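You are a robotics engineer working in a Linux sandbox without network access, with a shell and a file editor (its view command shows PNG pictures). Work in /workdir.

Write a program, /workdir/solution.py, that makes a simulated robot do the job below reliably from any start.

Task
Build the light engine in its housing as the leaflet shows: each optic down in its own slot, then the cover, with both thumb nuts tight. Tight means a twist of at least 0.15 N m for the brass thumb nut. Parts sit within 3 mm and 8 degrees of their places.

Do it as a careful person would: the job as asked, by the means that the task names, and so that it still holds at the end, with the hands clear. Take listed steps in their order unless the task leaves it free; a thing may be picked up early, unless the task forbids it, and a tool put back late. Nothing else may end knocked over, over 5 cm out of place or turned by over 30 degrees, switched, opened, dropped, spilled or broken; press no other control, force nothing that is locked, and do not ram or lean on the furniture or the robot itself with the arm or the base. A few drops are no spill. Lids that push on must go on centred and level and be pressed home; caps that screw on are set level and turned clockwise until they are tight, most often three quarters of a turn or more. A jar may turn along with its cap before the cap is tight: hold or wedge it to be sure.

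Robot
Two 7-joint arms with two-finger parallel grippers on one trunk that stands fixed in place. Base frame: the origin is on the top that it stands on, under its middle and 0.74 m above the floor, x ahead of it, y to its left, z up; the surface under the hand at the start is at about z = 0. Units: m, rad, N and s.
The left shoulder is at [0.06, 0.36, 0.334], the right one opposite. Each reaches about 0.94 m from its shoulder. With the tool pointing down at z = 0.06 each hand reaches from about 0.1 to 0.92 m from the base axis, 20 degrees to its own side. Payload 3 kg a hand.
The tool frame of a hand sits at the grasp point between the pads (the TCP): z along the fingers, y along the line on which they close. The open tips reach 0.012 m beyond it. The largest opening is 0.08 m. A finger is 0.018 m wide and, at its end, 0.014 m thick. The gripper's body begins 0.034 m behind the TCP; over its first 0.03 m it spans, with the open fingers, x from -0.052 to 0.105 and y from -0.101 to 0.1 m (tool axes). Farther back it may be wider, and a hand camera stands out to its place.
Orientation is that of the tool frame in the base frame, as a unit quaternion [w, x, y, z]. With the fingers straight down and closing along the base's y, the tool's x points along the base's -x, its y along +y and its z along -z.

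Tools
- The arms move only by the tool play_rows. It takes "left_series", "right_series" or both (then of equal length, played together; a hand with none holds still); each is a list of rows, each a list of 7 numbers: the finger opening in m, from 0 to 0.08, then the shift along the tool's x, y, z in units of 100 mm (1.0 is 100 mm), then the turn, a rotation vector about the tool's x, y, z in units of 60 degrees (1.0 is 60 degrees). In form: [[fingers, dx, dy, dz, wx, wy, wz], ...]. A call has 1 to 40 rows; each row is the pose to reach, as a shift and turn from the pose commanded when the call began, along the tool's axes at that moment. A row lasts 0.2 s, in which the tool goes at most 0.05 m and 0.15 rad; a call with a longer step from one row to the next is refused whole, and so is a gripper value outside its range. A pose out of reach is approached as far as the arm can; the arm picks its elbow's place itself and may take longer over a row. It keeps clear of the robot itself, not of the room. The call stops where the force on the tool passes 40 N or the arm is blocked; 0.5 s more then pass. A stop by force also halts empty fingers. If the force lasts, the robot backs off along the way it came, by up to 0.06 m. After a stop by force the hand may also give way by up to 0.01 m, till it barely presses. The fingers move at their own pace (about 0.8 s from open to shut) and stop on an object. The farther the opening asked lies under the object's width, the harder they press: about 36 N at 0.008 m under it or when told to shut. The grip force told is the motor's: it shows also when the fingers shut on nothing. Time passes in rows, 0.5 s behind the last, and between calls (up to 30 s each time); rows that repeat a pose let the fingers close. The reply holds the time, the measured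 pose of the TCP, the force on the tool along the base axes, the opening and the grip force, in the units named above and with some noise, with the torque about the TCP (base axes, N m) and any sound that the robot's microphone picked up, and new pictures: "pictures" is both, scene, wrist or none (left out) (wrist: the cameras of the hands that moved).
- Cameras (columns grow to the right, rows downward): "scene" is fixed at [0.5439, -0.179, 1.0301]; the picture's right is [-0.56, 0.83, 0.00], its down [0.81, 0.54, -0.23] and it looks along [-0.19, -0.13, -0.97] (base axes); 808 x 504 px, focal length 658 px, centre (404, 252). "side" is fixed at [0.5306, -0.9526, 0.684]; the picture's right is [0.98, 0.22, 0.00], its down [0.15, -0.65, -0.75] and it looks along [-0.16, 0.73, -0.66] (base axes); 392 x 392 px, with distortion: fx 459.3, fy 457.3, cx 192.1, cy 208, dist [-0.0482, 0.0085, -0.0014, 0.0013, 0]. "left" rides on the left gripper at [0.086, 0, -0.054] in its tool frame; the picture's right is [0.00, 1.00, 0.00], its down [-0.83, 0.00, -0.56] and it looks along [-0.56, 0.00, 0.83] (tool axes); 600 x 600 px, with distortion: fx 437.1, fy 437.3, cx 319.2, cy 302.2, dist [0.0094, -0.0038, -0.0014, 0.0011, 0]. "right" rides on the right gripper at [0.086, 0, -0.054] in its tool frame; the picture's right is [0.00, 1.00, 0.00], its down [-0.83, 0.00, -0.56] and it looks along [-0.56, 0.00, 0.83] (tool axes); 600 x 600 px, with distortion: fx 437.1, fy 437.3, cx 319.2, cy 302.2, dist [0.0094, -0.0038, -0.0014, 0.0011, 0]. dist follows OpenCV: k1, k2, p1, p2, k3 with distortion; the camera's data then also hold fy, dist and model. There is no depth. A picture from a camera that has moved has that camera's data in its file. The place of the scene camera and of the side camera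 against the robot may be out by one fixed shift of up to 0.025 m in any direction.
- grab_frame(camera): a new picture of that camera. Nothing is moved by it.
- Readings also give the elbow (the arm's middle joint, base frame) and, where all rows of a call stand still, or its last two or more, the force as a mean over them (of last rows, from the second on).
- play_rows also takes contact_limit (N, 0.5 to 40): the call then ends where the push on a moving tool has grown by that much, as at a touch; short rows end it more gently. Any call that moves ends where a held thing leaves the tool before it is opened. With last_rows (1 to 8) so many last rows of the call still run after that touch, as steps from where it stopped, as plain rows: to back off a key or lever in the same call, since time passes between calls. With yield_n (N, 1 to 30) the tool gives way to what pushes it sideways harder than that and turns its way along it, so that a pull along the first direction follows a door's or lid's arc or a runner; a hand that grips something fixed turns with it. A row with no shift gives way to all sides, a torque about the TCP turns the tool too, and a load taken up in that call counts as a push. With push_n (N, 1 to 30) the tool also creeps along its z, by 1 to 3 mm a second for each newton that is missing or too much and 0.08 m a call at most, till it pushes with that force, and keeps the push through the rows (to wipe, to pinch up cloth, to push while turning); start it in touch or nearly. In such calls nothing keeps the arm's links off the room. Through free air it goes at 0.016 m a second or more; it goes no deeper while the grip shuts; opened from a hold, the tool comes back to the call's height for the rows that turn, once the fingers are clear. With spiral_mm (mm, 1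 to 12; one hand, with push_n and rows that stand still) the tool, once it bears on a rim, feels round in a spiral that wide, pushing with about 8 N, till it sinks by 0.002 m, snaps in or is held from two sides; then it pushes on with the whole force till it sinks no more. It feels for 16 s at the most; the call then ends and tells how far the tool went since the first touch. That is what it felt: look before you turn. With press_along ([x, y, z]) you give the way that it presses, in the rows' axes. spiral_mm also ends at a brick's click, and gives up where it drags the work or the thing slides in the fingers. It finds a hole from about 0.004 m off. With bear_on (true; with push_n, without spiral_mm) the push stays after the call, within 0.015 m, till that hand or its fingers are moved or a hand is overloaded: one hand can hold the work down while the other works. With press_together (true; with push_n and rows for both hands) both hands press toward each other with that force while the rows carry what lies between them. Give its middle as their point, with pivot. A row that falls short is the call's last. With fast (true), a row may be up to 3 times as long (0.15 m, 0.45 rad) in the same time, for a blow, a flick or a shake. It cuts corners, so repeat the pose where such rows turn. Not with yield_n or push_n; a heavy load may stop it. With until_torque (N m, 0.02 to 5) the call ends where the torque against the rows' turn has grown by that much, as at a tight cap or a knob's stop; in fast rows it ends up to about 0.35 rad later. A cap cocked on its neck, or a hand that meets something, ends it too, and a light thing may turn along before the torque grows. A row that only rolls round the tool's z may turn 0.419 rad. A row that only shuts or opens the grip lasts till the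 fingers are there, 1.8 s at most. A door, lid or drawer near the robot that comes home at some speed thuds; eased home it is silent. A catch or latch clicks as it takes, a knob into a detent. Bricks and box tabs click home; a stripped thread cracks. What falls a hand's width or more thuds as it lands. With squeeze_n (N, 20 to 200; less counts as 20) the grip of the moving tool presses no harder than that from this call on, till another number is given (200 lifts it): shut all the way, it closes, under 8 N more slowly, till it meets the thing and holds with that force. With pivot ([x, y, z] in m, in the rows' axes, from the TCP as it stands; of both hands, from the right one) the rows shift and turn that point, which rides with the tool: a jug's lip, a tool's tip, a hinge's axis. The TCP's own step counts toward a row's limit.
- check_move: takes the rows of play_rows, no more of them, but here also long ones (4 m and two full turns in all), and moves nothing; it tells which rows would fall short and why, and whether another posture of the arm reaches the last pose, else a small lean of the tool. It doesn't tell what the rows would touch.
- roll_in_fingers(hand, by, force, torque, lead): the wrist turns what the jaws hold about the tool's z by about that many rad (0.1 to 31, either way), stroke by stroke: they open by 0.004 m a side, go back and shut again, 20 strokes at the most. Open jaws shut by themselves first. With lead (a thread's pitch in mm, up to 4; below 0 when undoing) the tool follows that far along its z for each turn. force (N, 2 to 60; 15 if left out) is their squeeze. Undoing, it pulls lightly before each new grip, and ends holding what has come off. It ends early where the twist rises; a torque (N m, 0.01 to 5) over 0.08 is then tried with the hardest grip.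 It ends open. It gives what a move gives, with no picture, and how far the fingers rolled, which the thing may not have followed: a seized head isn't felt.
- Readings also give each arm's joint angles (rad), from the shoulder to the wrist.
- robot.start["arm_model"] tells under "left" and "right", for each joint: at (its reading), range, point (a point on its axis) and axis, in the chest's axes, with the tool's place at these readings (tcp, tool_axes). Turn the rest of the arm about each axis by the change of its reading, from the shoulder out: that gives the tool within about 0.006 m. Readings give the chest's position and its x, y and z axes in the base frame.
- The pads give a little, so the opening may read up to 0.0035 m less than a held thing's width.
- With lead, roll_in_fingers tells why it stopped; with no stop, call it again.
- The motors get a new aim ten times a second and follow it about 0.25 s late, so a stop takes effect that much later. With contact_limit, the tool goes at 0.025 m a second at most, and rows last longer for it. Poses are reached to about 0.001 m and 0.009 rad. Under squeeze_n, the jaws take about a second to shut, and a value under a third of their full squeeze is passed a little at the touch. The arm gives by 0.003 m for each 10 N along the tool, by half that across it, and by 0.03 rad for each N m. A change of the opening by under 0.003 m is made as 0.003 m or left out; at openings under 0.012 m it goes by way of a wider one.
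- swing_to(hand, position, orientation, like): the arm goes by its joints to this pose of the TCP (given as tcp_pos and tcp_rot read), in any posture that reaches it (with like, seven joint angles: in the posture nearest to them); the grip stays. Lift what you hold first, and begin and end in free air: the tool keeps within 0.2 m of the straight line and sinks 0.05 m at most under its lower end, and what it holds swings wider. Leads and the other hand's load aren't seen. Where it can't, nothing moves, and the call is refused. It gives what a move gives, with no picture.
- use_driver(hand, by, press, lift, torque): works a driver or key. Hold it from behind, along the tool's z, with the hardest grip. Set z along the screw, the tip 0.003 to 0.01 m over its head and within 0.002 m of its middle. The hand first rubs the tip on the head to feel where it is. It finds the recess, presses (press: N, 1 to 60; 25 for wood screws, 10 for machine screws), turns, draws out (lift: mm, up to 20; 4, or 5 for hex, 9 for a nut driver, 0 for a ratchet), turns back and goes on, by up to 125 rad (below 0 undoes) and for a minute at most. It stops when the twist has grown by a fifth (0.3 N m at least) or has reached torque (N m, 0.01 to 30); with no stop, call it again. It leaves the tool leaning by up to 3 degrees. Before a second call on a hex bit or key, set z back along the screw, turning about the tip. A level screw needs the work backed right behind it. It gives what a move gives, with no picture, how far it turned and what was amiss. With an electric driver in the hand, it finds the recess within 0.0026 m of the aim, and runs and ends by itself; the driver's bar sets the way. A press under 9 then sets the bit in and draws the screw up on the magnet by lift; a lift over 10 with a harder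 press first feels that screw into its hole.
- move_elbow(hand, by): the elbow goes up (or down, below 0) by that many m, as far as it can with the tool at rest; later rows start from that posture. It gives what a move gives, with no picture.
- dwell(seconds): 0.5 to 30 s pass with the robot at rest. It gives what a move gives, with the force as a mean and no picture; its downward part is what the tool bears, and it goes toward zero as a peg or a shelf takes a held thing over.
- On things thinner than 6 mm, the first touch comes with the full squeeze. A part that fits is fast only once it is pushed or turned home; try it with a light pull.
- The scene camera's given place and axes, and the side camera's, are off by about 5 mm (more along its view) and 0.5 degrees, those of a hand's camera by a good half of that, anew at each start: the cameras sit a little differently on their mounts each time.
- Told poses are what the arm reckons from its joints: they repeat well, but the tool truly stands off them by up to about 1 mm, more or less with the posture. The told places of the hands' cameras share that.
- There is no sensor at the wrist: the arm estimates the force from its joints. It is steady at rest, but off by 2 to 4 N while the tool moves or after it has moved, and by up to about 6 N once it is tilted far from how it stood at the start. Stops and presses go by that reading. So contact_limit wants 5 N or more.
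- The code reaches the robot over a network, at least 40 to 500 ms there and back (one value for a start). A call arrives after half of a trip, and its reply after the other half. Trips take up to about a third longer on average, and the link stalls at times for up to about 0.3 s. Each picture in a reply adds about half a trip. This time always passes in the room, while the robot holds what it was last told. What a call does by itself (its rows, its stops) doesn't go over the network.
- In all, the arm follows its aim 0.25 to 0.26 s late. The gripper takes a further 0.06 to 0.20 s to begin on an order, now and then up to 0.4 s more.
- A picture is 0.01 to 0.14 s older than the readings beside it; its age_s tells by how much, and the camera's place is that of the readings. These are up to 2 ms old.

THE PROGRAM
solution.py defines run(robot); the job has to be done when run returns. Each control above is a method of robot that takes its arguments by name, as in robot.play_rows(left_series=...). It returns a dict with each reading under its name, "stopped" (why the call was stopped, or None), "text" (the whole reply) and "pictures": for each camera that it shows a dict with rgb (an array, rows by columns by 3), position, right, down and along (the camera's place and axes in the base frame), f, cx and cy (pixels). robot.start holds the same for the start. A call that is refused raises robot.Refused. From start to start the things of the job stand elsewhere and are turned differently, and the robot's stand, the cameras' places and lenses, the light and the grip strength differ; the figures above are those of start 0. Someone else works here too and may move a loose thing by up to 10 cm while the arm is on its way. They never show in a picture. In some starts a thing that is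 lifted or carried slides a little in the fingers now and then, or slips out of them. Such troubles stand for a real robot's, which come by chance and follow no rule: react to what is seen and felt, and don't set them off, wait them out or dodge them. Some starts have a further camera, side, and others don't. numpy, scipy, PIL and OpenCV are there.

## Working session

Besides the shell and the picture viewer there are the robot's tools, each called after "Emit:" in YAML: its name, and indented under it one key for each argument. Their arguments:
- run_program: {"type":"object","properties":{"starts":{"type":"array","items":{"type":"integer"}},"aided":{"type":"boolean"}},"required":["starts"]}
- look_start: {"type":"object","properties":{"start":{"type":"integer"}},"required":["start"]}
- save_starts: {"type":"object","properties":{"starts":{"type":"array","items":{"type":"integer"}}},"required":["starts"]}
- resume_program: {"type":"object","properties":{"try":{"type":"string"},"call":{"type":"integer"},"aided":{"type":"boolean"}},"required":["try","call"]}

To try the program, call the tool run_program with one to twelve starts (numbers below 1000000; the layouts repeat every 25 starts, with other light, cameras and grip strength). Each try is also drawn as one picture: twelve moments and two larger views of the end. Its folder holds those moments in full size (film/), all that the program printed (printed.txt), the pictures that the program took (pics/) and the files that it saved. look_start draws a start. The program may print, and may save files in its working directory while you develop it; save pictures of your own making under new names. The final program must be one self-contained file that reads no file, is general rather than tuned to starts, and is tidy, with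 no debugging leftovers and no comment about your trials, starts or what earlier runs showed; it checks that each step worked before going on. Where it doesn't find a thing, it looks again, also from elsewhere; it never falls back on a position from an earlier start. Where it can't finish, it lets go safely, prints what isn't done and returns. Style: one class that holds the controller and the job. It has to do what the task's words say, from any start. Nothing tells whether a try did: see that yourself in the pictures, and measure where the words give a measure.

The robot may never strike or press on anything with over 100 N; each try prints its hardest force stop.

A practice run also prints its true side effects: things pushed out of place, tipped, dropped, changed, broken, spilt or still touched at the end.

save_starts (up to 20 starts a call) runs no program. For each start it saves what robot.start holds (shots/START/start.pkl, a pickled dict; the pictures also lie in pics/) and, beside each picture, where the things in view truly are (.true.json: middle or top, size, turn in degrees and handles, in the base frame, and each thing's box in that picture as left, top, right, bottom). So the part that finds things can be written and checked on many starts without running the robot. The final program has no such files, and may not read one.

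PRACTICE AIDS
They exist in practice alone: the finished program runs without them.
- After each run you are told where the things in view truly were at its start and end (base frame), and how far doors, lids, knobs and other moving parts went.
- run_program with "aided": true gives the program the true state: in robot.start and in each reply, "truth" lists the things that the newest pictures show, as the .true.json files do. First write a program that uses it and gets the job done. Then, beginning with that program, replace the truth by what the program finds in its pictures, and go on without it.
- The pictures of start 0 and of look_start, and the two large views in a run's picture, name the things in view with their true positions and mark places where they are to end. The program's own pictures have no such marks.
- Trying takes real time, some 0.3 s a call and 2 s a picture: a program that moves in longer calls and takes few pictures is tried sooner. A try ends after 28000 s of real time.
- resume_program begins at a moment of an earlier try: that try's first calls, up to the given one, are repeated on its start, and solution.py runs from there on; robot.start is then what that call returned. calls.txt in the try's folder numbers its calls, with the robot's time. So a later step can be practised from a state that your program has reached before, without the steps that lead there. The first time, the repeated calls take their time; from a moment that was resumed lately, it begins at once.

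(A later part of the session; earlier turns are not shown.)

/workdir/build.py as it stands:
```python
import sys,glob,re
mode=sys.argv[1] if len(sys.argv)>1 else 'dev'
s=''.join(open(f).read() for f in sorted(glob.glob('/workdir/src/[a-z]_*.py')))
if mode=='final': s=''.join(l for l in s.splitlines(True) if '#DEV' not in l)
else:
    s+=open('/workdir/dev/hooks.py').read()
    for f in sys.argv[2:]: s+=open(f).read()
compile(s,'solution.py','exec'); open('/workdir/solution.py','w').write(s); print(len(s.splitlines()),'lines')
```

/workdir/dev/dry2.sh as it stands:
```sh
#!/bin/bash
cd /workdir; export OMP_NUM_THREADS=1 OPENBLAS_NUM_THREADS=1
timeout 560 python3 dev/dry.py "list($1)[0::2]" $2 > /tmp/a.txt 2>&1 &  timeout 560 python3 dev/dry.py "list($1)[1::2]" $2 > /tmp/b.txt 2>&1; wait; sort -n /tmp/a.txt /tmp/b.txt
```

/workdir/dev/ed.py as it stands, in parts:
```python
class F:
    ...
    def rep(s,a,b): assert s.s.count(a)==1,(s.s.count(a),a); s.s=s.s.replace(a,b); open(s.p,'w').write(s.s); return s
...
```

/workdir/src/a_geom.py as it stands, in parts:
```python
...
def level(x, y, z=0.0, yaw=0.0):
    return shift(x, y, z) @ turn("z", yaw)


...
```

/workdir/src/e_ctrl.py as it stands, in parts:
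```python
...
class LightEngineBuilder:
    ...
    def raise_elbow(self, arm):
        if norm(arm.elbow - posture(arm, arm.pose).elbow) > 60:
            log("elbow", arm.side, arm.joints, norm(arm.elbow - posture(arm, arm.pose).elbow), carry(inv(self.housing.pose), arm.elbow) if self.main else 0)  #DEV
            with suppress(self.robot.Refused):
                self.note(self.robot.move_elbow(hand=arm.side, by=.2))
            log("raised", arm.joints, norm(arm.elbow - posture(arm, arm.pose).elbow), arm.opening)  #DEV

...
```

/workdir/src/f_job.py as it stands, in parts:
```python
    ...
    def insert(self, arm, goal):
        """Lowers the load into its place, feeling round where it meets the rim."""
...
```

```bash
cd /workdir && cat src/e_ctrl.py
```

```text
# ---------------------------------------------------------------- controller and job

TOUCH, SQUEEZE, TORQUE = 9.0, 40.0, .27
ATTEMPTS = 16


def without(items, ignored):
    return [item for item in items if all(item is not other for other in ignored)]


class LightEngineBuilder:
    """Keeps a map of the bench, drives the arms through it and does the leaflet's steps."""

    def __init__(self, robot):
        self.robot = robot
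        self.arms = [self.new_arm(side) for side in ("left", "right")]
        self.main = self.active = None
        self.failures, self.beyond = [], []
        self.housing = self.new_thing("housing", HOUSING)
        self.rack = self.new_thing("rack", RACK)
        self.leaflet = self.new_thing("leaflet", LEAFLET)
        self.parts = [self.new_thing(name, KINDS[name].shape, holder) for name, holder in HOLDERS]
        self.parts += [self.new_thing(name, KINDS[name].shape)
                       for name in ("cover", "objective", "prism", "nut", "nut")]
        self.things = [self.housing, self.leaflet, self.rack, *self.parts]
        self.note(robot.start)

    def new_arm(self, side):
        model = self.robot.start["arm_model"][side]
        x, y, _ = np.subtract(model["tcp"], model["point"][0])
        return Record(side=side, plain=model["at"], bearing=np.degrees(np.arctan2(y, x)),
                      gap=80.0, touched=False, load=None, held=None, width=0.0, error=np.eye(4), table=None, calibrated=False,
                      shoulder=1000 * np.add(self.robot.start["chest position"], model["point"][0]),
                      twist=np.degrees(np.mean(model["range"][6])) * np.sign(model["axis"][6][2]))

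    @staticmethod
    def new_thing(name, form, holder=None):
        """pose is None while the thing is not found; place is set once it is built in."""
        return Record(name=name, form=form, home=holder, holder=holder, pose=None, place=None,
                      exact=holder is not None, guesses=[])

    # -------- the map

    def clutter(self, *ignored):
        things = without(self.things, [*ignored, *(arm.load for arm in self.arms)])
        return joined(boxes_of(thing.form, thing.pose) for thing in things if thing.pose is not None)

    def body(self, *ignored):
        return joined([boxes_of(MAST, np.eye(4)),
                       *(boxes_of(ARM_BASE, shift(*arm.shoulder[:2])) for arm in self.arms),
                       *(arm_boxes(arm, arm.pose, 80, arm.elbow) for arm in without(self.arms, ignored))])

    def bounds(self):
        return joined([] if self.housing.pose is None else [boxes_of(OUT_OF_BOUNDS, self.housing.pose)])

    def room(self, arm, *ignored):
        """Gives a function that tells the least gap around the arm and its load at a pose."""
        lost = [boxes_of(thing.form, thing.guesses[0]) for thing in self.missing() if thing.guesses]
        things, body = joined([self.clutter(*ignored), self.bounds(), *lost]), self.body(arm, *ignored)

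        def gap_at(pose, gap, load=None, held=None):
            frames, halves = boxes_of(hand_shape(gap), pose)
            loads = [boxes_of(load.form, shift(z=-sag) @ pose @ held) for sag in (0, SLIDE) if load]
            hand = joined([(frames, halves), *loads])
            return min(clearance(joined([hand, link_boxes(arm, pose)]), things, 15),
                       clearance(hand, body, 18) - 3, lowest(hand[0][FINGER_BOXES:], hand[1][FINGER_BOXES:]))

        return gap_at

    # -------- moving

    def note(self, reply):
        for arm in self.arms:
            w, *xyz = reply[f"{arm.side}_tcp_rot"]
            arm.pose = shift(*1000 * np.array(reply[f"{arm.side}_tcp_pos"]))
            arm.pose[:3, :3] = Rotation.from_quat([*xyz, w]).as_matrix()
            arm.opening = 1000 * reply[f"{arm.side}_finger_gap"]
            arm.elbow = 1000 * np.array(reply[f"{arm.side}_elbow"])
            arm.joints = reply[f"{arm.side}_joint angles"]
            arm.force = np.array(reply[f"{arm.side}_wrist_force"])  #DEV
        return reply

    @staticmethod
    def series(arm, poses):
        rows, spin = [], np.zeros(3)
        for pose in poses:
            step = step_of(inv(arm.pose) @ pose)
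            spin = min(step[3:], step[3:] - 360 * unit(step[3:]), key=lambda same: norm(same - spin))
            rows.append(np.r_[arm.gap / 1000, step[:3] / 100, spin / 60].tolist())
        return {f"{arm.side}_series": rows}

    def play(self, arm, poses, **options):
        """Runs through the poses and comes to rest; tells whether nothing stopped the arm."""
        for first in range(0, len(poses), 30):
            some = poses[first:first + 30]
            rows = between(arm.pose, some[0]) + some[1:] + some[-1:]
            stopped = self.note(self.robot.play_rows(**self.series(arm, rows), **options))["stopped"] or ""
            arm.touched = "as much as was asked" in stopped or "passed its limit" in stopped
            if arm.load and (arm.opening < max(arm.width - 3.5, 1) or "left the tool" in stopped):
                lost, arm.load = arm.load, None
                raise RuntimeError(f"the {lost.name} slipped out of the fingers")
            if "on something outside" in stopped:
                self.raise_elbow(arm)
            if stopped:
                return False
        return True

    def raise_elbow(self, arm):
        if norm(arm.elbow - posture(arm, arm.pose).elbow) > 60:
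            log("elbow", arm.side, arm.joints, norm(arm.elbow - posture(arm, arm.pose).elbow), carry(inv(self.housing.pose), arm.elbow) if self.main else 0)  #DEV
            with suppress(self.robot.Refused):
                self.note(self.robot.move_elbow(hand=arm.side, by=.2))
            log("raised", arm.joints, norm(arm.elbow - posture(arm, arm.pose).elbow), arm.opening)  #DEV

    def follow(self, arm, way):
        """Runs along a way; the arm next to the wall goes in short stretches and keeps its elbow up."""
        if arm is self.main:
            return self.play(arm, way)
        for first in range(0, len(way), 5):
            if not self.play(arm, way[first:first + 5]):
                return False
            self.raise_elbow(arm)
        return True

    def glide(self, arm, goal, pace=20.0, **options):
        return self.play(arm, between(arm.pose, goal, pace), **options)

    def set_gap(self, arm, gap, **options):
        arm.gap = float(np.clip(gap, 0, 80))
        self.play(arm, [arm.pose] * 2, **options)

    def in_reach(self, arm, *legs):
        """Asks the robot whether it can follow these lists of poses."""
        if not all(legs):
            return False
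        every = sum(map(len, legs)) // (38 - len(legs)) + 1
        poses = [pose for leg in legs for pose in leg[::-every][::-1]]
        try:
            return "fall short" not in self.robot.check_move(**self.series(arm, poses))["text"]
        except self.robot.Refused:
            return False

    def way_to(self, arm, goal):
        gap_at = self.room(arm)
        return route(arm, arm.pose, goal, lambda pose: gap_at(pose, round(arm.opening), arm.load, arm.held))

    def travel(self, arm, goal):
        way = self.way_to(arm, goal)
        return self.in_reach(arm, way) and self.follow(arm, way) and distance(arm.pose, goal) < 8

    def unwind(self, arm):
        """Brings an arm whose elbow has wandered round back to its plain posture."""
        if abs(arm.joints[2]) < 1 and norm(arm.elbow - posture(arm, arm.pose).elbow) < 130:
            return
        log("unwind", arm.joints, arm.elbow - posture(arm, arm.pose).elbow)  #DEV
        self.raise_elbow(arm)
        rest = from_polar(arm, (arm.bearing, 420, 380, -arm.twist, 0, 0))
        if self.travel(arm, rest):
            with suppress(self.robot.Refused):
                self.note(self.robot.swing_to(
                    hand=arm.side, position=(rest[:3, 3] / 1000).tolist(), like=arm.plain,
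                    orientation=np.roll(Rotation.from_matrix(rest[:3, :3]).as_quat(), 1).tolist()))
        log("unwound", arm.joints, inv(rest) @ arm.pose)  #DEV

    def park(self, arm):
        """Takes an arm up and as far to its own side as the bounds allow."""
        gap_at = self.room(arm)
        for bearing, radius in product(np.sign(arm.shoulder[1]) * np.arange(60, -90, -10), (460, 330)):
            goal = from_polar(arm, (bearing, radius, 560, -arm.twist, 0, 0))
            if gap_at(goal, 80) >= 15 and (distance(arm.pose, goal) < 8 or self.travel(arm, goal)):
                return

    def take_over(self, arm):
        if self.active is not arm:
            self.active = arm
            self.park(self.other(arm))

    def other(self, arm):
        return self.arms[arm is self.arms[0]]

    # -------- seeing

    def view_of(self, picture, arm=None):
        told = shift(*1000 * np.array(picture["position"]))
        axes = np.transpose([picture["right"], picture["down"], picture["along"]])
        told[:3, :3] = Rotation.from_matrix(axes).as_matrix()
        view = Record(image=np.asarray(picture["rgb"], np.float32), told=told, frame=told,
                      fx=picture["f"], fy=picture.get("fy", picture["f"]), cx=picture["cx"], cy=picture["cy"],
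                      dist=picture.get("dist", [0] * 5), robot=self.body(arm))
        view.mask = np.zeros(view.image.shape[:2], np.float32)
        if arm:
            frames, halves = boxes_of(hand_shape(round(arm.opening)), arm.pose)
            view.robot = joined([view.robot, (frames[:FINGER_BOXES], halves[:FINGER_BOXES])])
            view.frame = told @ arm.error
        view.table = table_colour(view, joined([view.robot, self.clutter(), self.bounds()]))
        if arm:
            arm.table = view.table = view.table if arm.table is None else arm.table
        return view

    def look(self, arm):
        return self.view_of(self.robot.grab_frame(camera=arm.side)["pictures"][arm.side], arm)

    def view_poses(self, arm, target, range_, tilt=CAMERA_TILT, twist=None):
        """Free poses that look at a point, those nearest to the wished tilt and twist first."""
        twist = polar(arm, arm.pose)[3] if twist is None else twist
        gap_at, choices = self.room(arm), []
        for heading, lean in product(range(0, 360, 30), (0, -17, 17, -34)):
            pose = camera_pose(target, heading, tilt + lean, range_)
            safe = self.leaflet.pose is not None or pose[2, 3] > 290
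            if safe and strain(arm, pose) < .5 and gap_at(pose, 80) >= 15:
                choices.append((abs(polar(arm, pose)[3] - twist) + 4 * abs(lean) + 100 * strain(arm, pose), pose))
        return [pose for _, pose in sorted(choices, key=lambda choice: choice[0])]

    def look_from(self, arm, poses):
        for pose in poses[:5]:
            self.take_over(arm)
            if self.travel(arm, pose):
                return self.look(arm)
        return None

    def look_at(self, arm, *wish):
        return self.look_from(arm, self.view_poses(arm, *wish))

    def seek(self, view, thing, centre, radius):
        """Seeks a thing that stands on the bench; if the picture shows it, the map is updated."""
        form, covered, best = self.form_of(thing), self.clutter(thing, *self.riders(thing)), 0
        slack = (4, 4, 0, 0, 0, 3 if form.period else 0)
        guesses = detect(view, form, centre, radius, joined([covered, view.robot, self.bounds()]))
        for (likeness, pose), flip in product(guesses, (0, 180) if thing.name == "objective" else (0,)):
            if likeness > .4:
                found = fit([view], form, pose @ turn("z", flip), slack, covered)
                log("seek", thing.name, likeness, found.support, found.count, ps(found.pose))  #DEV
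                if found.support > .55 and found.support + likeness > max(best, 1.3):
                    best = found.support + likeness
                    self.put(thing, found.pose)
        return best > 0

    def riders(self, thing):
        return [part for part in self.parts if thing is self.rack and part.holder is not None]

    def form_of(self, thing):
        loads = [piece for part in self.riders(thing) for piece in plate_solids(part.name, part.holder)]
        return shape(thing.form.solids + loads) if loads else thing.form

    def put(self, thing, pose):
        thing.pose, thing.exact = pose, False
        for part in self.riders(thing):
            part.pose = None if pose is None else pose @ part.holder

    def missing(self):
        return [thing for thing in self.things if thing.pose is None and thing.holder is None]

    def search(self, near):
        """Looks over the bench, beginning near a point, until nothing is missing."""
        spots = carry(self.housing.pose, [(x, y, 0) for x in (-600, -340, -80, 180) for y in (-110, 190)])
        for spot in sorted(spots, key=lambda spot: norm(spot - near)):
            if not self.missing():
                return
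            view = self.look_at(self.main, spot, 470) or self.look_at(self.other(self.main), spot, 470)
            for thing in self.missing() if view else ():
                self.seek(view, thing, spot, 300)

    def find_housing(self):
        for arm in self.arms:
            self.travel(arm, from_polar(arm, (polar(arm, arm.pose)[0], 330, 560, -arm.twist, 0, 0)))
        middle = np.array([350.0, 0, 0])
        for camera in ("scene", "side"):
            if camera in self.robot.start["pictures"]:
                view = self.view_of(self.robot.grab_frame(camera=camera)["pictures"][camera])
                if self.seek(view, self.housing, middle, 600):
                    break
        else:
            if not any(self.seek(self.look(arm), self.housing, middle, 600) for arm in self.arms):
                raise RuntimeError("the housing is not to be seen")
        self.main = min(self.arms, key=lambda arm: norm(arm.shoulder - self.housing.pose[:3, 3]))
        middle = carry(self.housing.pose, HOUSING.middle)
        for twist in (None, -60, 60):
            view = self.look_at(self.main, middle, 470, CAMERA_TILT, twist)
            if view and self.seek(view, self.housing, middle, 120):
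                return
        raise RuntimeError("the housing does not show from nearby")

    def find_leaflet(self):
        views = []
        for twist in (0, -60, 60):
            for x in (-170, 130):
                views += filter(None, [self.look_at(self.main, carry(self.housing.pose, (x, 170, 0)), 470, 17, twist)])
            if views:
                found = fit(views, LEAFLET, detect_leaflet(views, self.housing.pose), (5, 5, 3, 0, 0, 1.5), self.clutter())
                log("leaflet", len(views), found.support, found.count, inv(self.housing.pose) @ found.pose)  #DEV
                if found.support > .4:
                    self.leaflet.pose = found.pose
                    return
        raise RuntimeError("the leaflet is not to be seen")

    def calibrate(self, arm):
        """Finds how the hand's camera sits on its mount, from views all round the housing."""
        if arm.calibrated:
            return
        doubt = np.array([3, 3, 4, .3, .3, .3, 30, 30, 1, .1, .1, 3])
        start, errors, matches = self.housing.pose, np.zeros(12), []

        def misses(guess):
            mount, pose = nudge(guess[:6]), start @ nudge(guess[6:])
            return np.concatenate([guess / doubt] + [
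                .5 * np.sum((project(m.view, carry(pose, m.points), m.view.told @ mount) - m.pixels) * m.normals, 1)
                for m in matches])

        for twist, tilt, range_ in ((-110, 10, 300), (-110, 0, 180), (-45, 34, 200), (0, 0, 180),
                                    (45, 34, 280), (110, 0, 180), (110, 30, 220)):
            view = self.look_at(arm, carry(start, (-20, 40, FLOOR)), range_, tilt, twist)
            if not view:
                continue
            slack = (1, 1, 1, .3, .3, .3) if len(matches) > 3 else (3, 3, 3, .3, .3, .7)
            found = fit([view], HOUSING, start @ nudge(errors[6:]), slack, self.clutter(self.housing))
            if found.support > .6:
                matches += found.matches
                errors = least_squares(misses, errors).x
                arm.error = nudge(errors[:6])
            log("cal", found.support, found.count, errors, 2 * np.std(misses(errors)))  #DEV
        if len(matches) < 3:
            raise RuntimeError("the housing does not show clearly from close by")
        self.housing.pose, arm.calibrated = start @ nudge(errors[6:]), True
```

```bash
cd /workdir && head -c 29000 src/f_job.py
```

```text
    # -------- finding what is lost

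    @staticmethod
    def lose(part, *guesses):
        """Strikes a part off the map; the guesses are poses to try first, the likeliest in front."""
        part.guesses, part.pose, part.holder, part.place = list(guesses), None, None, None

    def look_round(self, target, range_, twists):
        """Takes up to three pictures of a point from different sides."""
        wishes = [(range_, 10, twist) for twist in twists]
        wishes += [(range_ + 60, CAMERA_TILT, 0), (range_ + 130, 10, -60), (range_ + 130, 10, 60)]
        arms, views = sorted(self.arms, key=lambda arm: arm is not self.active), []
        for arm, wish in product(arms, wishes):
            poses = [pose for pose in self.view_poses(arm, target, *wish)
                     if all(distance(pose @ HAND_CAMERA, view.frame) > 50 for view in views)]
            if poses and len(views) < 2:
                self.calibrate(arm)
            if arm.calibrated:
                views += filter(None, [self.look_from(arm, poses)])
            if len(views) == 3:
                break
        return views

    def sight_rack(self, views):
        found = fit(views, self.form_of(self.rack), self.rack.pose, (2, 2, .5, 0, 0, 1),
                    self.clutter(self.rack, *self.riders(self.rack)))
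        log("rack", found.support, found.count, found.pose)  #DEV
        if found.count > 150:
            self.put(self.rack, found.pose if found.support > .55 else None)

    def unexplained(self, views):
        """The views without what the map accounts for."""
        filled = self.clutter(self.housing, self.rack, *(part for part in self.parts if part.name == "cover"))
        return [masked(view, joined([filled, view.robot]), self.clutter()) for view in views]

    def examine(self, part, centre):
        """Seeks a part, lying any way, round a spot; a find has to hold in three more pictures."""
        form, range_ = part.form, 200 + .6 * np.ptp(part.form.points)
        views = self.look_round(centre, range_, (-100, 0, 100))
        if views and self.rack.pose is not None:
            self.sight_rack(views)
        views = self.unexplained(views)
        found = settle(views, form, part.guesses, self.clutter())
        if views and found.share < .75:
            found = settle(views, form, part.guesses + any_poses(views, form, centre, self.clutter()), self.clutter())
            log("candidate", part.name, len(views), found.share, found.proof, found.pose)  #DEV
            if found.share > .5:
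                views += self.unexplained(self.look_round(carry(found.pose, form.middle), range_ - 40, (130, 40, -50)))
                found = settle(views, form, [found.pose], self.clutter())
        log("examined", part.name, len(views), found.share, found.proof, found.pose)  #DEV
        if found.share > .6 and found.proof > 15:
            level_barrel = part.name == "objective" and abs(found.pose[2, 2]) > .9
            self.put_found(part, right_way_up(views, form, found.pose) if level_barrel else found.pose)

    def put_found(self, part, pose):
        """Enters a part into the map: in its holder or a slot if it sits there, else as it lies."""
        if part.name in PLATES and "panel" not in part.name and part.guesses:
            pose = top_foremost(part.form, pose, part.guesses[0])
        if not part.form.period:
            pose = pose @ turn("z", np.degrees(np.arctan2(-pose[2, 0], pose[2, 1])))
        flat = [laid(part.form, pose, height) for height in SURFACES]
        part.pose = next((rest for rest in flat if sits_at(part, pose, rest)), pose)
        if part.home is not None and self.rack.pose is not None and sits_at(part, pose, self.rack.pose @ part.home):
            part.pose, part.holder = self.rack.pose @ part.home, part.home
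        for name, place in self.undone():
            if name == part.name != "nut" and sits_at(part, pose, self.housing.pose @ place):
                part.pose, part.place = self.housing.pose @ place, place
        part.exact = True

    def find(self, thing):
        """Seeks a thing where it was last, then from high up, then spot by spot from close by."""
        last = thing.guesses[0] if thing.guesses else self.housing.pose
        x, y, _ = carry(inv(self.housing.pose) @ last, thing.form.middle)
        steps = sorted(product(range(-1000, 1001, 200), repeat=2), key=norm)
        spots = [carry(self.housing.pose, (x + dx, y + dy, 15)) for dx, dy in steps
                 if thing is not self.rack and (dx == dy == 0 or -680 < x + dx < 520 and -260 < y + dy < 340)]
        if spots and thing.guesses:
            self.examine(thing, spots[0])
        if thing.pose is None:
            self.search(last[:3, 3])
            if thing.pose is not None and thing.guesses:
                spots.insert(0, carry(thing.pose, thing.form.middle))
                self.lose(thing, *thing.guesses, thing.pose)
        for spot in spots:
            if thing.pose is None:
                self.examine(thing, spot)
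        if thing.pose is None:
            raise LookupError(f"the {thing.name} is not to be found")

    # -------- planning

    def takes(self, part, pose, grips, leeway=0.0):
        """Those grips with which an arm can get at a part in a pose, each with its cost."""
        for arm in self.arms:
            gap_at, twist = self.room(arm, part, *self.arms), polar(arm, arm.pose)[3]
            bother = 10 * (arm is not self.active) + 30 * (not arm.calibrated)
            for grip in grips:
                tool = pose @ grip.pose
                cost = bother + grip.cost + effort(arm, tool, grip.width + 6, gap_at, leeway)
                if cost < np.inf:
                    cost += sum(4 + 10 * (angle(tool, failed.tool) < 10) for failed in self.failures if failed.arm is arm)
                    yield Record(cost=cost + .01 * abs(polar(arm, tool)[3] - twist),
                                 arm=arm, part=part, grip=grip, tool=tool, gap_at=gap_at)

    def within(self, take):
        """Tells whether a take differs from all those that proved to be beyond reach."""
        return not any(other.arm is take.arm and angle(other.tool, take.tool) + distance(other.tool, take.tool) < 10
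                       for other in self.beyond)

    def options(self, takes, goals):
        """The takes, each with the two goals at which it can leave the part most easily."""
        fitting = (take for take in takes
                   if goals and self.within(take) and above_table(goals[0] @ take.grip.pose, take.grip.width + 6))
        for take in islice(fitting, 150):
            arm, grip = take.arm, take.grip
            costs = [take.cost + effort(arm, goal @ grip.pose, grip.width + 6, take.gap_at)
                     + .03 * norm(polar(arm, goal @ grip.pose)[3:] - polar(arm, take.tool)[3:]) for goal in goals]
            for index in np.argsort(costs)[:2]:
                if costs[index] < np.inf:
                    yield Record(**{**vars(take), "cost": costs[index], "goal": goals[index]})

    def plan(self, takes, goals):
        """The easiest option that has free ways to the part and on to its goal, with reach to spare."""
        tried = []
        for plan in filter(self.within, sorted(self.options(takes, goals), key=lambda option: option.cost)):
            arm, part, grip, take, put = plan.arm, plan.part, plan.grip, plan.tool, plan.goal @ plan.grip.pose
            if len(tried) == 20 or any(other.arm is arm and angle(other.tool, take) + angle(other.goal, plan.goal) < 10
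                                       for other in tried):
                continue
            self.take_over(arm)
            gap_at = self.room(arm, part)
            ready, clear = take @ shift(z=-STAND_OFF), put @ shift(z=-STAND_OFF)
            lifted, hover = shift(z=LIFT) @ take, shift(z=LIFT) @ put
            legs = [self.way_to(arm, ready), between(ready, take), *around(take), between(take, lifted)]
            if not self.in_reach(arm, *legs):
                self.beyond.append(plan)
                continue
            tried.append(plan)
            legs += [route(arm, lifted, hover, lambda pose: gap_at(pose, grip.width, part, inv(grip.pose))),
                     between(hover, put), *around(put), between(put, clear)]
            if self.in_reach(arm, *legs):
                log("option", arm.side, part.name, plan.cost, ps(grip.pose), grip.width, polar(arm, take).round().astype(int).tolist(), polar(arm, put).round().astype(int).tolist())  #DEV
                plan.way = legs[0]
                plan.spare = 24 if min(gap_at(take, grip.width + wider) for wider in (6, 24)) > 6 else 6
                plan.spare = plan.spare if above_table(take, grip.width + plan.spare) else 6
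                return plan
        return None

    def free_spots(self, part, rest):
        """Places on the bench, handy for an arm, each with the part's poses that fit there."""
        others = joined([self.clutter(part), self.body(*self.arms), self.bounds()])
        spots = carry(self.housing.pose, list(product(range(-420, 301, 30), range(-180, 241, 30), [0])))
        ranked = []
        for x, y, _ in spots:
            awkward = min(abs(norm((x, y) - arm.shoulder[:2]) - 480) for arm in self.arms)
            free = clearance((shift(x, y, 30)[None], np.full((1, 3), 5)), others, 70)
            ranked.append((.1 * norm((x, y) - self.housing.pose[:2, 3]) + .2 * awkward - free, x, y))
        chosen = [part.pose[:2, 3]]
        for _, *spot in sorted(ranked):
            if all(norm(np.subtract(spot, other)) > 70 for other in chosen) and len(chosen) < 10:
                poses = [level(*spot, 0, yaw) @ rest for yaw in range(0, 360, 30)]
                poses = [pose for pose in poses if clearance(boxes_of(part.form, pose), others) > 15]
                if poses:
                    chosen.append(spot)
                    yield poses

    def shifts(self, part, grips, aims, leeway=0.0):
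        """Plans that move a part to a free spot; each aim is a way to lie and a test for the pose."""
        takes = sorted(self.takes(part, part.pose, grips, leeway), key=lambda take: take.cost)
        log("takes", part.name, leeway, len(takes))  #DEV
        for rest, serves in aims if takes else ():
            for end in tipped(part.form, rest):
                if any(above_table(end @ take.grip.pose, take.grip.width + 6) for take in takes):
                    for poses in self.free_spots(part, rest):
                        yield self.plan(takes, [pose @ inv(rest) @ end for pose in poses if serves(pose)])

    def aims(self, part, goals):
        """How to leave a part on the bench: fit to be built in, fit to be stood up, or just in the open."""
        upright, *lying = rests_of(part.form)
        yield upright, lambda pose: any(self.options(self.takes(part, pose, firm_grips(part.name)), goals))
        if slant(part.pose) > 30:
            for rest in lying:
                grips = [grip for grip in loose_grips(part.form, rest)
                         if any(above_table(end @ grip.pose, grip.width + 6) for end in tipped(part.form, upright))]
                yield rest, lambda pose: any(self.takes(part, pose, grips))
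            yield from ((rest, np.any) for rest in lying)

    def clearing(self, part, pose, others):
        """Plans that take away those of the other parts that are near a pose of a part."""
        gaps = [(clearance(boxes_of(other.form, other.pose), boxes_of(part.form, pose), 100), other)
                for other in without(others, [part]) if other.pose is not None]
        for gap, other in sorted(gaps, key=lambda pair: pair[0]):
            if gap < 100:
                yield from self.shifts(other, loose_grips(other.form, other.pose),
                                       [(rest, np.any) for rest in rests_of(other.form)])

    def detours(self, part, goals):
        """Plans that bring a part nearer to being built in, the most direct ones first."""
        loose = [other for other in self.parts if other.place is None]
        if not any(self.takes(part, goals[0], firm_grips(part.name))):
            yield from self.clearing(part, goals[0], loose)
        grips = loose_grips(part.form, part.pose)
        yield from self.shifts(part, grips, self.aims(part, goals))
        yield from self.clearing(part, part.pose, loose)
        grips += rough_grips(part.form, part.pose)
        rough = (plan for leeway in (0, 2.5)
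                 for plan in self.shifts(part, grips, [(grounded(part.form, part.pose), np.any)], leeway))
        undoing = self.clearing(part, part.pose, [other for other in without(self.parts, loose) if other.name in PLATES])
        yield from chain(rough, undoing) if len(self.failures) < 4 else chain(undoing, rough)

    def plan_step(self, part, place):
        """Plans to build a part in, or else a move on the bench that leads up to that."""
        goals, self.beyond = likes_of(part, self.housing.pose @ place), []
        plan = slant(part.pose) < 2 and self.plan(self.takes(part, part.pose, firm_grips(part.name)), goals)
        if plan:
            return plan, True
        for plan in filter(None, self.detours(part, goals)):
            return plan, False
        self.lose(part, part.pose)
        raise RuntimeError(f"no hand can get at the {part.name}")

    # -------- handling

    def approach(self, plan):
        """Goes to the part, makes sure that it is where the plan has it and measures it anew."""
        arm, part, expected = plan.arm, plan.part, plan.part.pose
        arm.gap = 80.0
        if not self.follow(arm, plan.way):
            raise RuntimeError(f"the arm was stopped on its way to the {part.name}")
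        view = self.look(arm)
        if part.holder is not None:
            self.sight_rack([view])
        if part.pose is not None:
            slack = np.array((.4, .4, 0, 0, 0, .7) if part.exact else (3, 3, 0, 0, 0, 3))
            found = fit([view], part.form, part.pose, slack * (1, 1, 1, 1, 1, part.form.period > 0), self.clutter(part))
            log("locate", part.name, found.support, found.count, found.pose, inv(part.pose) @ found.pose)  #DEV
            if found.support > (.35 if part.exact else .5):
                part.pose = found.pose
            elif found.count > 25 or not part.exact:
                self.lose(part, expected)
        if part.pose is None or distance(part.pose, expected) > 6:
            raise RuntimeError(f"the {part.name} is not where it was")

    def take(self, plan):
        arm, part, grip = plan.arm, plan.part, plan.grip
        tool = part.pose @ grip.pose
        self.set_gap(arm, grip.width + plan.spare)
        self.glide(arm, tool @ shift(z=-26))
        if self.glide(arm, tool, 3, contact_limit=TOUCH) or distance(arm.pose, tool) < 2.5:
            self.set_gap(arm, 0, squeeze_n=SQUEEZE)
        log("gripped", arm.opening, arm.force, inv(tool) @ arm.pose)  #DEV
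        if not grip.least - 3 < arm.opening < grip.width + 1.5:
            self.let_go(arm, grip.width + plan.spare)
            self.lose(part, part.pose)
            raise RuntimeError(f"the fingers did not close on the {part.name}")
        off = step_of(inv(arm.pose) @ tool) * (1, 0, 1, 0, 1, 0)
        arm.load, arm.held, arm.width = part, nudge(off) @ inv(grip.pose), min(arm.opening, grip.least)
        part.holder, part.exact = None, False

    def bring(self, plan):
        """Lifts the part that has been taken and carries it over its goal."""
        arm, name = plan.arm, plan.part.name
        if not self.glide(arm, shift(z=LIFT) @ arm.pose, 5, contact_limit=2 * TOUCH) and arm.touched:
            raise RuntimeError(f"the {name} does not come free")
        if not any(self.travel(arm, shift(z=LIFT) @ plan.goal @ plan.grip.pose) for _ in range(2)):
            raise RuntimeError(f"the arm was stopped while it carried the {name}")

    def let_go(self, arm, gap):
        arm.load = arm.held = None
        self.set_gap(arm, gap)
        self.glide(arm, arm.pose @ shift(z=-STAND_OFF), 12)

    def lower(self, arm, goal, rim):
        """Lets the load down on its goal until it touches; gives the height that is left."""
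        tool = goal @ inv(arm.held)
        for _ in range(3):
            poses = between(arm.pose, shift(z=arm.pose[2, 3] - tool[2, 3]) @ tool, 2)
            for height, pace in ((rim + 2, 2.5), (rim - 3, 1.2), (3, 2.5), (-1, .9)):
                if -1 <= height < poses[-1][2, 3] - tool[2, 3]:
                    poses += between(poses[-1], shift(z=height) @ tool, pace)
            self.play(arm, poses, contact_limit=TOUCH)
            *aside, height = (arm.pose - tool)[:3, 3]
            log("lowered", height, inv(tool) @ arm.pose, arm.force, arm.joints[:4])  #DEV
            if norm(aside) < 2.5 and (arm.touched or height < 1.5):
                return height
            self.glide(arm, shift(z=5) @ arm.pose, 6)
        raise RuntimeError(f"the arm does not get the {arm.load.name} to its place")

    def wiggle(self, arm, radius):
        """Presses the load down lightly while moving it in small circles."""
        rock = radius * 21 / max(21, arm.load.form.points[:, 0].max())
        centre = shift(*arm.pose[:3, 3])
        poses = [centre @ level(radius * np.cos(1.05 * row), radius * np.sin(1.05 * row), 0, rock * np.sin(.6 * row))
                 @ inv(centre) @ arm.pose for row in range(12)]
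        self.play(arm, poses + [arm.pose], push_n=6, press_along=(-arm.pose[2, :3]).tolist())

    def feel_rim(self, arm, goal, depth):
        """Sets the load on the rim beside its place; that tells how far it has slid in the fingers."""
        self.glide(arm, shift(z=LIFT) @ goal @ inv(arm.held), 6)
        height = self.lower(arm, goal @ shift(y=3.2), depth)
        self.glide(arm, shift(z=5) @ arm.pose, 6)
        return height

    def sight_place(self, arm, goal):
        """Corrects a goal in the housing by how the housing shows from just above it."""
        covered = joined([self.clutter(self.housing), boxes_of(arm.load.form, arm.pose @ arm.held)])
        found = fit([self.look(arm)], HOUSING, self.housing.pose, (.8, .8, .5, 0, 0, .15), covered)
        log("housing", found.support, found.count, inv(goal) @ found.pose @ inv(self.housing.pose) @ goal)  #DEV
        return found.pose @ inv(self.housing.pose) @ goal if found.support > .6 else goal

    def insert(self, arm, goal):
        """Lowers the load into its place, feeling round where it meets the rim."""
        name, depth = arm.load.name, KINDS[arm.load.name].depth
        rim = height = self.lower(arm, goal, depth)
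        for radius in (1, 1.2, 0, 1, 1.7, 2.4, None):
            if height < min(2.5, depth / 2) or rim - height > max(depth - 4.5, depth / 2):
                return
            if radius is None:
                raise RuntimeError(f"the {name} does not go into its place")
            if radius:
                self.wiggle(arm, radius)
            else:
                rim = self.feel_rim(arm, goal, depth)
            height = self.lower(arm, goal, depth)

    def tighten(self, arm, seat):
        """Runs a nut down its stud until, on the cover, it has twice withstood the fingers.

        Either the twist rises to the torque, or the firm fingers roll on and the nut sinks no more.
        """
        nut, height, stands = arm.load, THREAD_HEIGHT, 0
        nut.pose, arm.load, arm.held = seat, None, None
        for turns in (.5, *[4.9] * 7):
            reply = self.note(self.robot.roll_in_fingers(
                hand=arm.side, by=2 * np.pi * turns, lead=THREAD_PITCH, force=20, torque=TORQUE))
            arm.gap, due = arm.opening, THREAD_PITCH * reply["fingers rolled"] / (2 * np.pi)
            found = fit([self.look(arm)], nut.form, seat @ shift(z=height), (1, 1, 2, 0, 0, 0), joined([]))
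            before, height = height, found.pose[2, 3] - seat[2, 3]
            log("nut", found.support, found.count, inv(seat) @ found.pose, inv(seat) @ arm.pose)  #DEV
            if found.support < .5:
                raise RuntimeError("the nut is not on its stud")
            stalled = due > 1 and before - height < due / 3
            stands += height < 3 and (stalled or "rose to the torque" in str(reply["stopped"]))
            if stands == 2:
                return
            centred = level(*seat[:2, 3], found.pose[2, 3] + NUT_PINCH, yaw_of(arm.pose @ DOWN)) @ DOWN
            self.glide(arm, centred, 3, contact_limit=TOUCH)
        raise RuntimeError("the nut does not get tight")

    def set_down(self, arm, goal):
        """Lets the load down on the bench; a touch that comes early has to come again."""
        if self.lower(arm, goal, 0) > 2:
            self.lower(arm, goal, 0)

    def set_aside(self, plan):
        """Gets rid of a load gently: on a free spot of the bench, or else right where it is."""
        arm, part = plan.arm, plan.part
        self.glide(arm, shift(z=LIFT) @ arm.pose, 5, contact_limit=2 * TOUCH)
        rest = max(rests_of(part.form), key=lambda pose: pose[2, :3] @ (arm.pose @ arm.held)[2, :3])
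        for poses in () if arm.touched else self.free_spots(part, rest):
            for option in self.options([plan], poses):
                if self.travel(arm, shift(z=LIFT) @ option.goal @ plan.grip.pose):
                    self.set_down(arm, option.goal)
                    return
        self.glide(arm, shift(z=-arm.pose[2, 3]) @ arm.pose, 2.5, contact_limit=TOUCH)

    def check_seat(self, views, part):
        """Looks whether a part sits in its place; if that is in doubt, it counts as lost."""
        sway = min(3, 200 / np.ptp(part.form.points))
        found = fit(views, part.form, part.pose, (1.5, 1.5, 3, sway, sway, sway), self.clutter(part))
        log("seat", part.name, len(views), found.support, found.share, found.count, inv(part.pose) @ found.pose)  #DEV
        if found.share < .6 or not sits_at(part, found.pose, part.pose):
            self.lose(part, part.pose)

    def build_in(self, arm, goal):
        seat = self.sight_place(arm, goal)
        if arm.load.name == "nut":
            self.insert(arm, seat @ shift(z=THREAD_HEIGHT))
            self.tighten(arm, seat)
        else:
            self.insert(arm, seat)

    def move(self, plan, leave):
        """Takes a part, carries it to the plan's goal and leaves it there; the hand ends empty."""
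        arm, part = plan.arm, plan.part
        self.approach(plan)
        origin = part.pose
        try:
            self.take(plan)
            if part.name != "nut" or distance(origin, plan.goal) > THREAD_HEIGHT + 1:
                self.bring(plan)
            leave(arm, plan.goal)
        except (RuntimeError, self.robot.Refused):
            if part.pose is not None:
                with suppress(RuntimeError, self.robot.Refused):
                    if arm.load:
                        self.set_aside(plan)
                self.lose(part, sunk(part.form, arm.pose @ inv(plan.grip.pose), self.clutter(part)), origin, plan.goal)
                self.let_go(arm, max(arm.gap, plan.grip.width + 6))
            raise
        part.pose = plan.goal
        self.let_go(arm, max(arm.gap, plan.grip.width + 6))

    # -------- the job

    def advance(self, part, place):
        """Builds a part in, or brings it a step nearer to that."""
        self.unwind(self.active)
        plan, final = self.plan_step(part, place)
        arm = plan.arm
        if not arm.calibrated:
            self.calibrate(arm)
            return
        self.failures.append(plan)
        self.move(plan, self.build_in if final else self.set_down)
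        self.failures.pop()
        if not final:
            self.lose(plan.part, laid(plan.part.form, plan.goal))
            return
        part.place = place
        if part.name != "nut":
            twist, views = polar(arm, arm.pose)[3], [self.look(arm)]
            views += filter(None, [self.look_at(arm, carry(part.pose, part.form.middle), 140 + .7 * np.ptp(part.form.points),
                                                10, twist - np.copysign(70, twist))])
            self.check_seat(views, part)

    def undone(self):
        return [(name, place) for name, place in STEPS if all(part.place is not place for part in self.parts)]

    def do_step(self, name, place):
        self.failures, trouble = [], f"the {name} was moved too often"
        for _ in range(ATTEMPTS):
            try:
                snap(self)  #DEV
                spare = [part for part in self.parts if part.name == name and part.place is None]
                spare.sort(key=lambda part: (part.holder is not None, part.pose is None))
                for thing in self.missing():
                    if thing.pose is None and (thing.guesses or thing is self.rack or spare and thing is spare[0]):
                        self.find(thing)
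                if any(part.place is place for part in self.parts):
                    return
                if spare[0].pose is not None and spare[0].place is None:
                    self.advance(spare[0], place)
            except (RuntimeError, self.robot.Refused) as setback:
                log("SETBACK", setback)  #DEV
                trouble = setback
        raise RuntimeError(trouble)

    def inspect(self):
        """Looks over all the optics once more."""
        views = self.look_round(carry(self.housing.pose, (-60, 30, 30)), 330, (-100, 0, 100))
        for part in self.parts:
            if views and part.place is not None:
                self.check_seat(views, part)

    def survey(self):
        self.find_housing()
        self.find_leaflet()
        self.calibrate(self.main)
        self.search(carry(self.housing.pose, (-60, 190, 0)))
        for t in self.things:  #DEV
            if t.holder is None: log("MAP", t.name, t.pose)  #DEV

    def build(self):
        try:
            self.survey()
            for step in STEPS[:OPTICS]:
                log("STEP", step[0])  #DEV
                self.do_step(*step)
            self.inspect()
            for step in self.undone():
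                log("STEP", step[0])  #DEV
                self.do_step(*step)
        except (RuntimeError, LookupError, self.robot.Refused) as trouble:
            log("GAVEUP", _tb.format_exc())  #DEV
            print(f"Stopped: {trouble}. Not done: {', '.join(name for name, _ in self.undone())}.")
        else:
            print("All optics sit in their slots, the cover is on and both thumb nuts are tight.")
        with suppress(self.robot.Refused):
            if self.active:
                self.park(self.active)


def run(robot):
    LightEngineBuilder(robot).build()
```

```bash
cd /workdir && tail -c +29001 src/f_job.py; cat dev/hooks.py; cat dev/x7.py dev/_rate.py; cat dev/lg.sh
```

```text
# ---- development hooks
import pickle as _pk, time as _tm, traceback as _tb
_REC = []; _N = Record(calls=0, pic=0, t=0.0, t0=_tm.process_time(), truth=None)
_LOG = open("log.txt", "w")
def _f(a):
    if isinstance(a, (float, np.floating)): return "%.2f" % a
    if isinstance(a, np.ndarray): return ps(a) if a.shape == (4, 4) else "[" + " ".join("%.2f" % x for x in a.ravel()) + "]"
    return str(a)
def log(*a):
    _LOG.write("%d %s\n" % (_N.calls, " ".join(map(_f, a)))); _LOG.flush()
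def ps(T):
    e = Rotation.from_matrix(T[:3, :3]).as_euler('xyz', degrees=True); return '[%.2f %.2f %.2f | %.2f %.2f %.2f]' % (*T[:3, 3], *e)
def _slim(v):
    return Record(**{k: x for k, x in vars(v).items() if k not in ("image", "mask")})
_fit0, _detect0, _view0 = fit, detect, LightEngineBuilder.view_of
def _name(form):
    for n, k in KINDS.items():
        if k.shape is form: return n
    return "housing" if form is HOUSING else "leaflet" if form is LEAFLET else "rack"
def fit(views, form, pose, slack, covered):
    r = _fit0(views, form, pose, slack, covered)
    _REC.append(Record(op="fit", call=views[-1].call, name=_name(form), views=[_slim(v) for v in views], form=form if _name(form) == "rack" else None, pose=pose, slack=slack, covered=tuple(c.astype(np.float32) for c in covered), out=r.pose, support=r.support, count=r.count))
    return r
def detect(view, form, centre, radius, covered, *a):
    r = _detect0(view, form, centre, radius, covered, *a)
    _REC.append(Record(op="detect", call=view.call, name=_name(form), views=[_slim(view)], form=form if _name(form) == "rack" else None, centre=centre, radius=radius, covered=tuple(c.astype(np.float32) for c in covered), args=a, out=r))
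    return r
def _view(self, picture, arm=None):
    v = _view0(self, picture, arm); v.call = _N.calls; v.sum = int(v.image.astype(np.int64).sum()); v.tool = arm.pose if arm else None
    return v
LightEngineBuilder.view_of = _view
class _Spy:
    def __init__(s, r): s.r = r; s.start = r.start; s.Refused = r.Refused
    def __getattr__(s, n):
        def call(**k):
            _N.calls += 1
            try: r = getattr(s.r, n)(**k)
            except s.r.Refused as e:
                log("REFUSED", n, str(e)[:200]); raise
            if r.get("stopped"): log("STOP", "touch" if "as much as was asked" in r["stopped"] else r["stopped"])
            if n == "check_move" and "short" in r["text"]: log("short", r["text"][r["text"].find("("):][:120])
            if n == "roll_in_fingers": log("roll", r["fingers rolled"], r["strokes"], r.get("heard", ""), [l for l in r["text"].splitlines() if "leant" in l or "so far" in l])
            elif n != "check_move" and n != "grab_frame" and not (n == "move_elbow" and "leant" not in r["text"]):
                x = {a: b for a, b in r.items() if a not in s.start and "mean" not in a and "so far" not in a and "allow" not in a and "stopped in" not in a}
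                if x: log("extra", x)
            _N.t = r.get("time", _N.t); _N.truth = r.get("truth") or _N.truth
            return r
        return call
_SNAP = {}
def snap(b):
    forms = [t.form for t in b.things]
    for t in b.things: t.form = None
    _SNAP[_N.calls] = _pk.dumps({k: v for k, v in vars(b).items() if k not in ("robot", "failures", "beyond") and not callable(v)})
    for t, f in zip(b.things, forms): t.form = f
def restore(b, blob):
    import zlib, base64
    vars(b).update(_pk.loads(zlib.decompress(base64.b85decode(blob))))
    for t in b.things: t.form = KINDS[t.name].shape if t.name in KINDS else {"housing": HOUSING, "rack": RACK, "leaflet": LEAFLET}[t.name]
    b.note(b.robot.dwell(seconds=.5))
def run(robot):
    b = LightEngineBuilder(_Spy(robot))
    try: DEV_MAIN(b) if "DEV_MAIN" in globals() else b.build()
    except Exception: log("CRASH", _tb.format_exc()); print(_tb.format_exc().splitlines()[-1])
    log("END sim", _N.t, "cpu", _tm.process_time() - _N.t0)
    _pk.dump(_SNAP, open("snap.pkl", "wb"))
    _pk.dump(_REC, open("rec.pkl", "wb"))
_found0 = LightEngineBuilder.put_found
def _found(self, part, pose):
    _found0(self, part, pose); m = carry(part.pose, part.form.middle)
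    c = [(norm(1000 * np.array(t["centre"]) - m), t.get("tilt", 0)) for t in _N.truth or [] if part.name.split()[0] in t["name"] and "centre" in t]
    log("found", part.name, "slant %.0f" % slant(part.pose), carry(inv(self.housing.pose), m), "holder" * (part.holder is not None), "placed" * (part.place is not None), "truth %.1f %s" % min(c) if c else "")
LightEngineBuilder.put_found = _found
# whole job, but the fingers are opened on purpose once for some parts, to exercise the recovery
def DEV_MAIN(b):
    dice=np.random.default_rng(int(abs(b.robot.start["left_tcp_pos"][0])*1e4)+int(np.sum(b.robot.start["pictures"]["scene"]["rgb"])%1000)); done=[]; play0=b.play; take0=b.take; todo=Record(n=None)
    def take(plan):
        take0(plan); arm=plan.arm
        if any(plan.part is p for p in done): return
        done.append(plan.part)
        if dice.random()>RATE: return
        way=b.way_to(arm,shift(z=LIFT)@plan.goal@plan.grip.pose)
        if way:
            k=int(dice.uniform(-.2,1.2)*len(way))
            if k>0: b.play(arm,way[:k])
        log("DROP",plan.part.name,inv(b.housing.pose)@arm.pose@arm.held)
        arm.load=None; b.set_gap(arm,plan.grip.width+10); raise RuntimeError("let fall")
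    b.take=take; b.build()
RATE=.4
#!/bin/bash
# lg.sh run.start regex [from] [to]
d=$(python3 -c "import sys; sys.path.insert(0,'/workdir/dev'); from mont import rundir; print(rundir('$1'))")
grep -E "^[0-9]+ ($2)" $d/log.txt | grep -v "can.: .row 1.}" | awk -v a=${3:-0} -v b=${4:-99999} '$1>=a && $1<=b' | sed -E 's/-?\b0\.00\b/0/g' | cut -c1-${W:-170}
```

```bash
cd /workdir && python3 - <<'E'
import sys; sys.path.insert(0,'dev')
from ed import F
F('f').rep("""            centred = level(""","""            self.raise_elbow(arm)
            centred = level(""")
E
cat dev/ed.py; grep -n "raise_elbow" src/*.py; python3 build.py dev; timeout 500 dev/dry2.sh "range(0,25,4)" | tail -12
```

```text
class F:
    def __init__(s,n): import glob; s.p=glob.glob(f'/workdir/src/{n}_*.py')[0] if len(n)==1 else '/workdir/'+n; s.s=open(s.p).read()
    def rep(s,a,b): assert s.s.count(a)==1,(s.s.count(a),a); s.s=s.s.replace(a,b); open(s.p,'w').write(s.s); return s
    def cut(s,a,z,b): i=s.s.index(a); j=s.s.index(z,i+1); s.s=s.s[:i]+b+s.s[j:]; open(s.p,'w').write(s.s); return s
src/e_ctrl.py:103:                self.raise_elbow(arm)
src/e_ctrl.py:108:    def raise_elbow(self, arm):
src/e_ctrl.py:122:            self.raise_elbow(arm)
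src/e_ctrl.py:156:        self.raise_elbow(arm)
src/f_job.py:346:            self.raise_elbow(arm)
1905 lines
0 25s prism>:31 objec>:16 nut>:35
4 9s prism*:22 objec*:51 cover*:6 nut*:8 nut*:25
8 14s prism*:27 objec>*:25 objec*:11 cover*:13 nut*:10 nut*:25
12 14s prism*:28 objec>:30 objec*:39 cover*:27 nut*:8 nut*:26
16 15s objec*:5 cover*:6 nut*:8 nut>*:18 nut*:24
20 20s prism*:23 objec>:22 objec*:16 cover*:30 nut>:24 nut*:35
24 9s prism*:22 objec*:22 cover*:16
```

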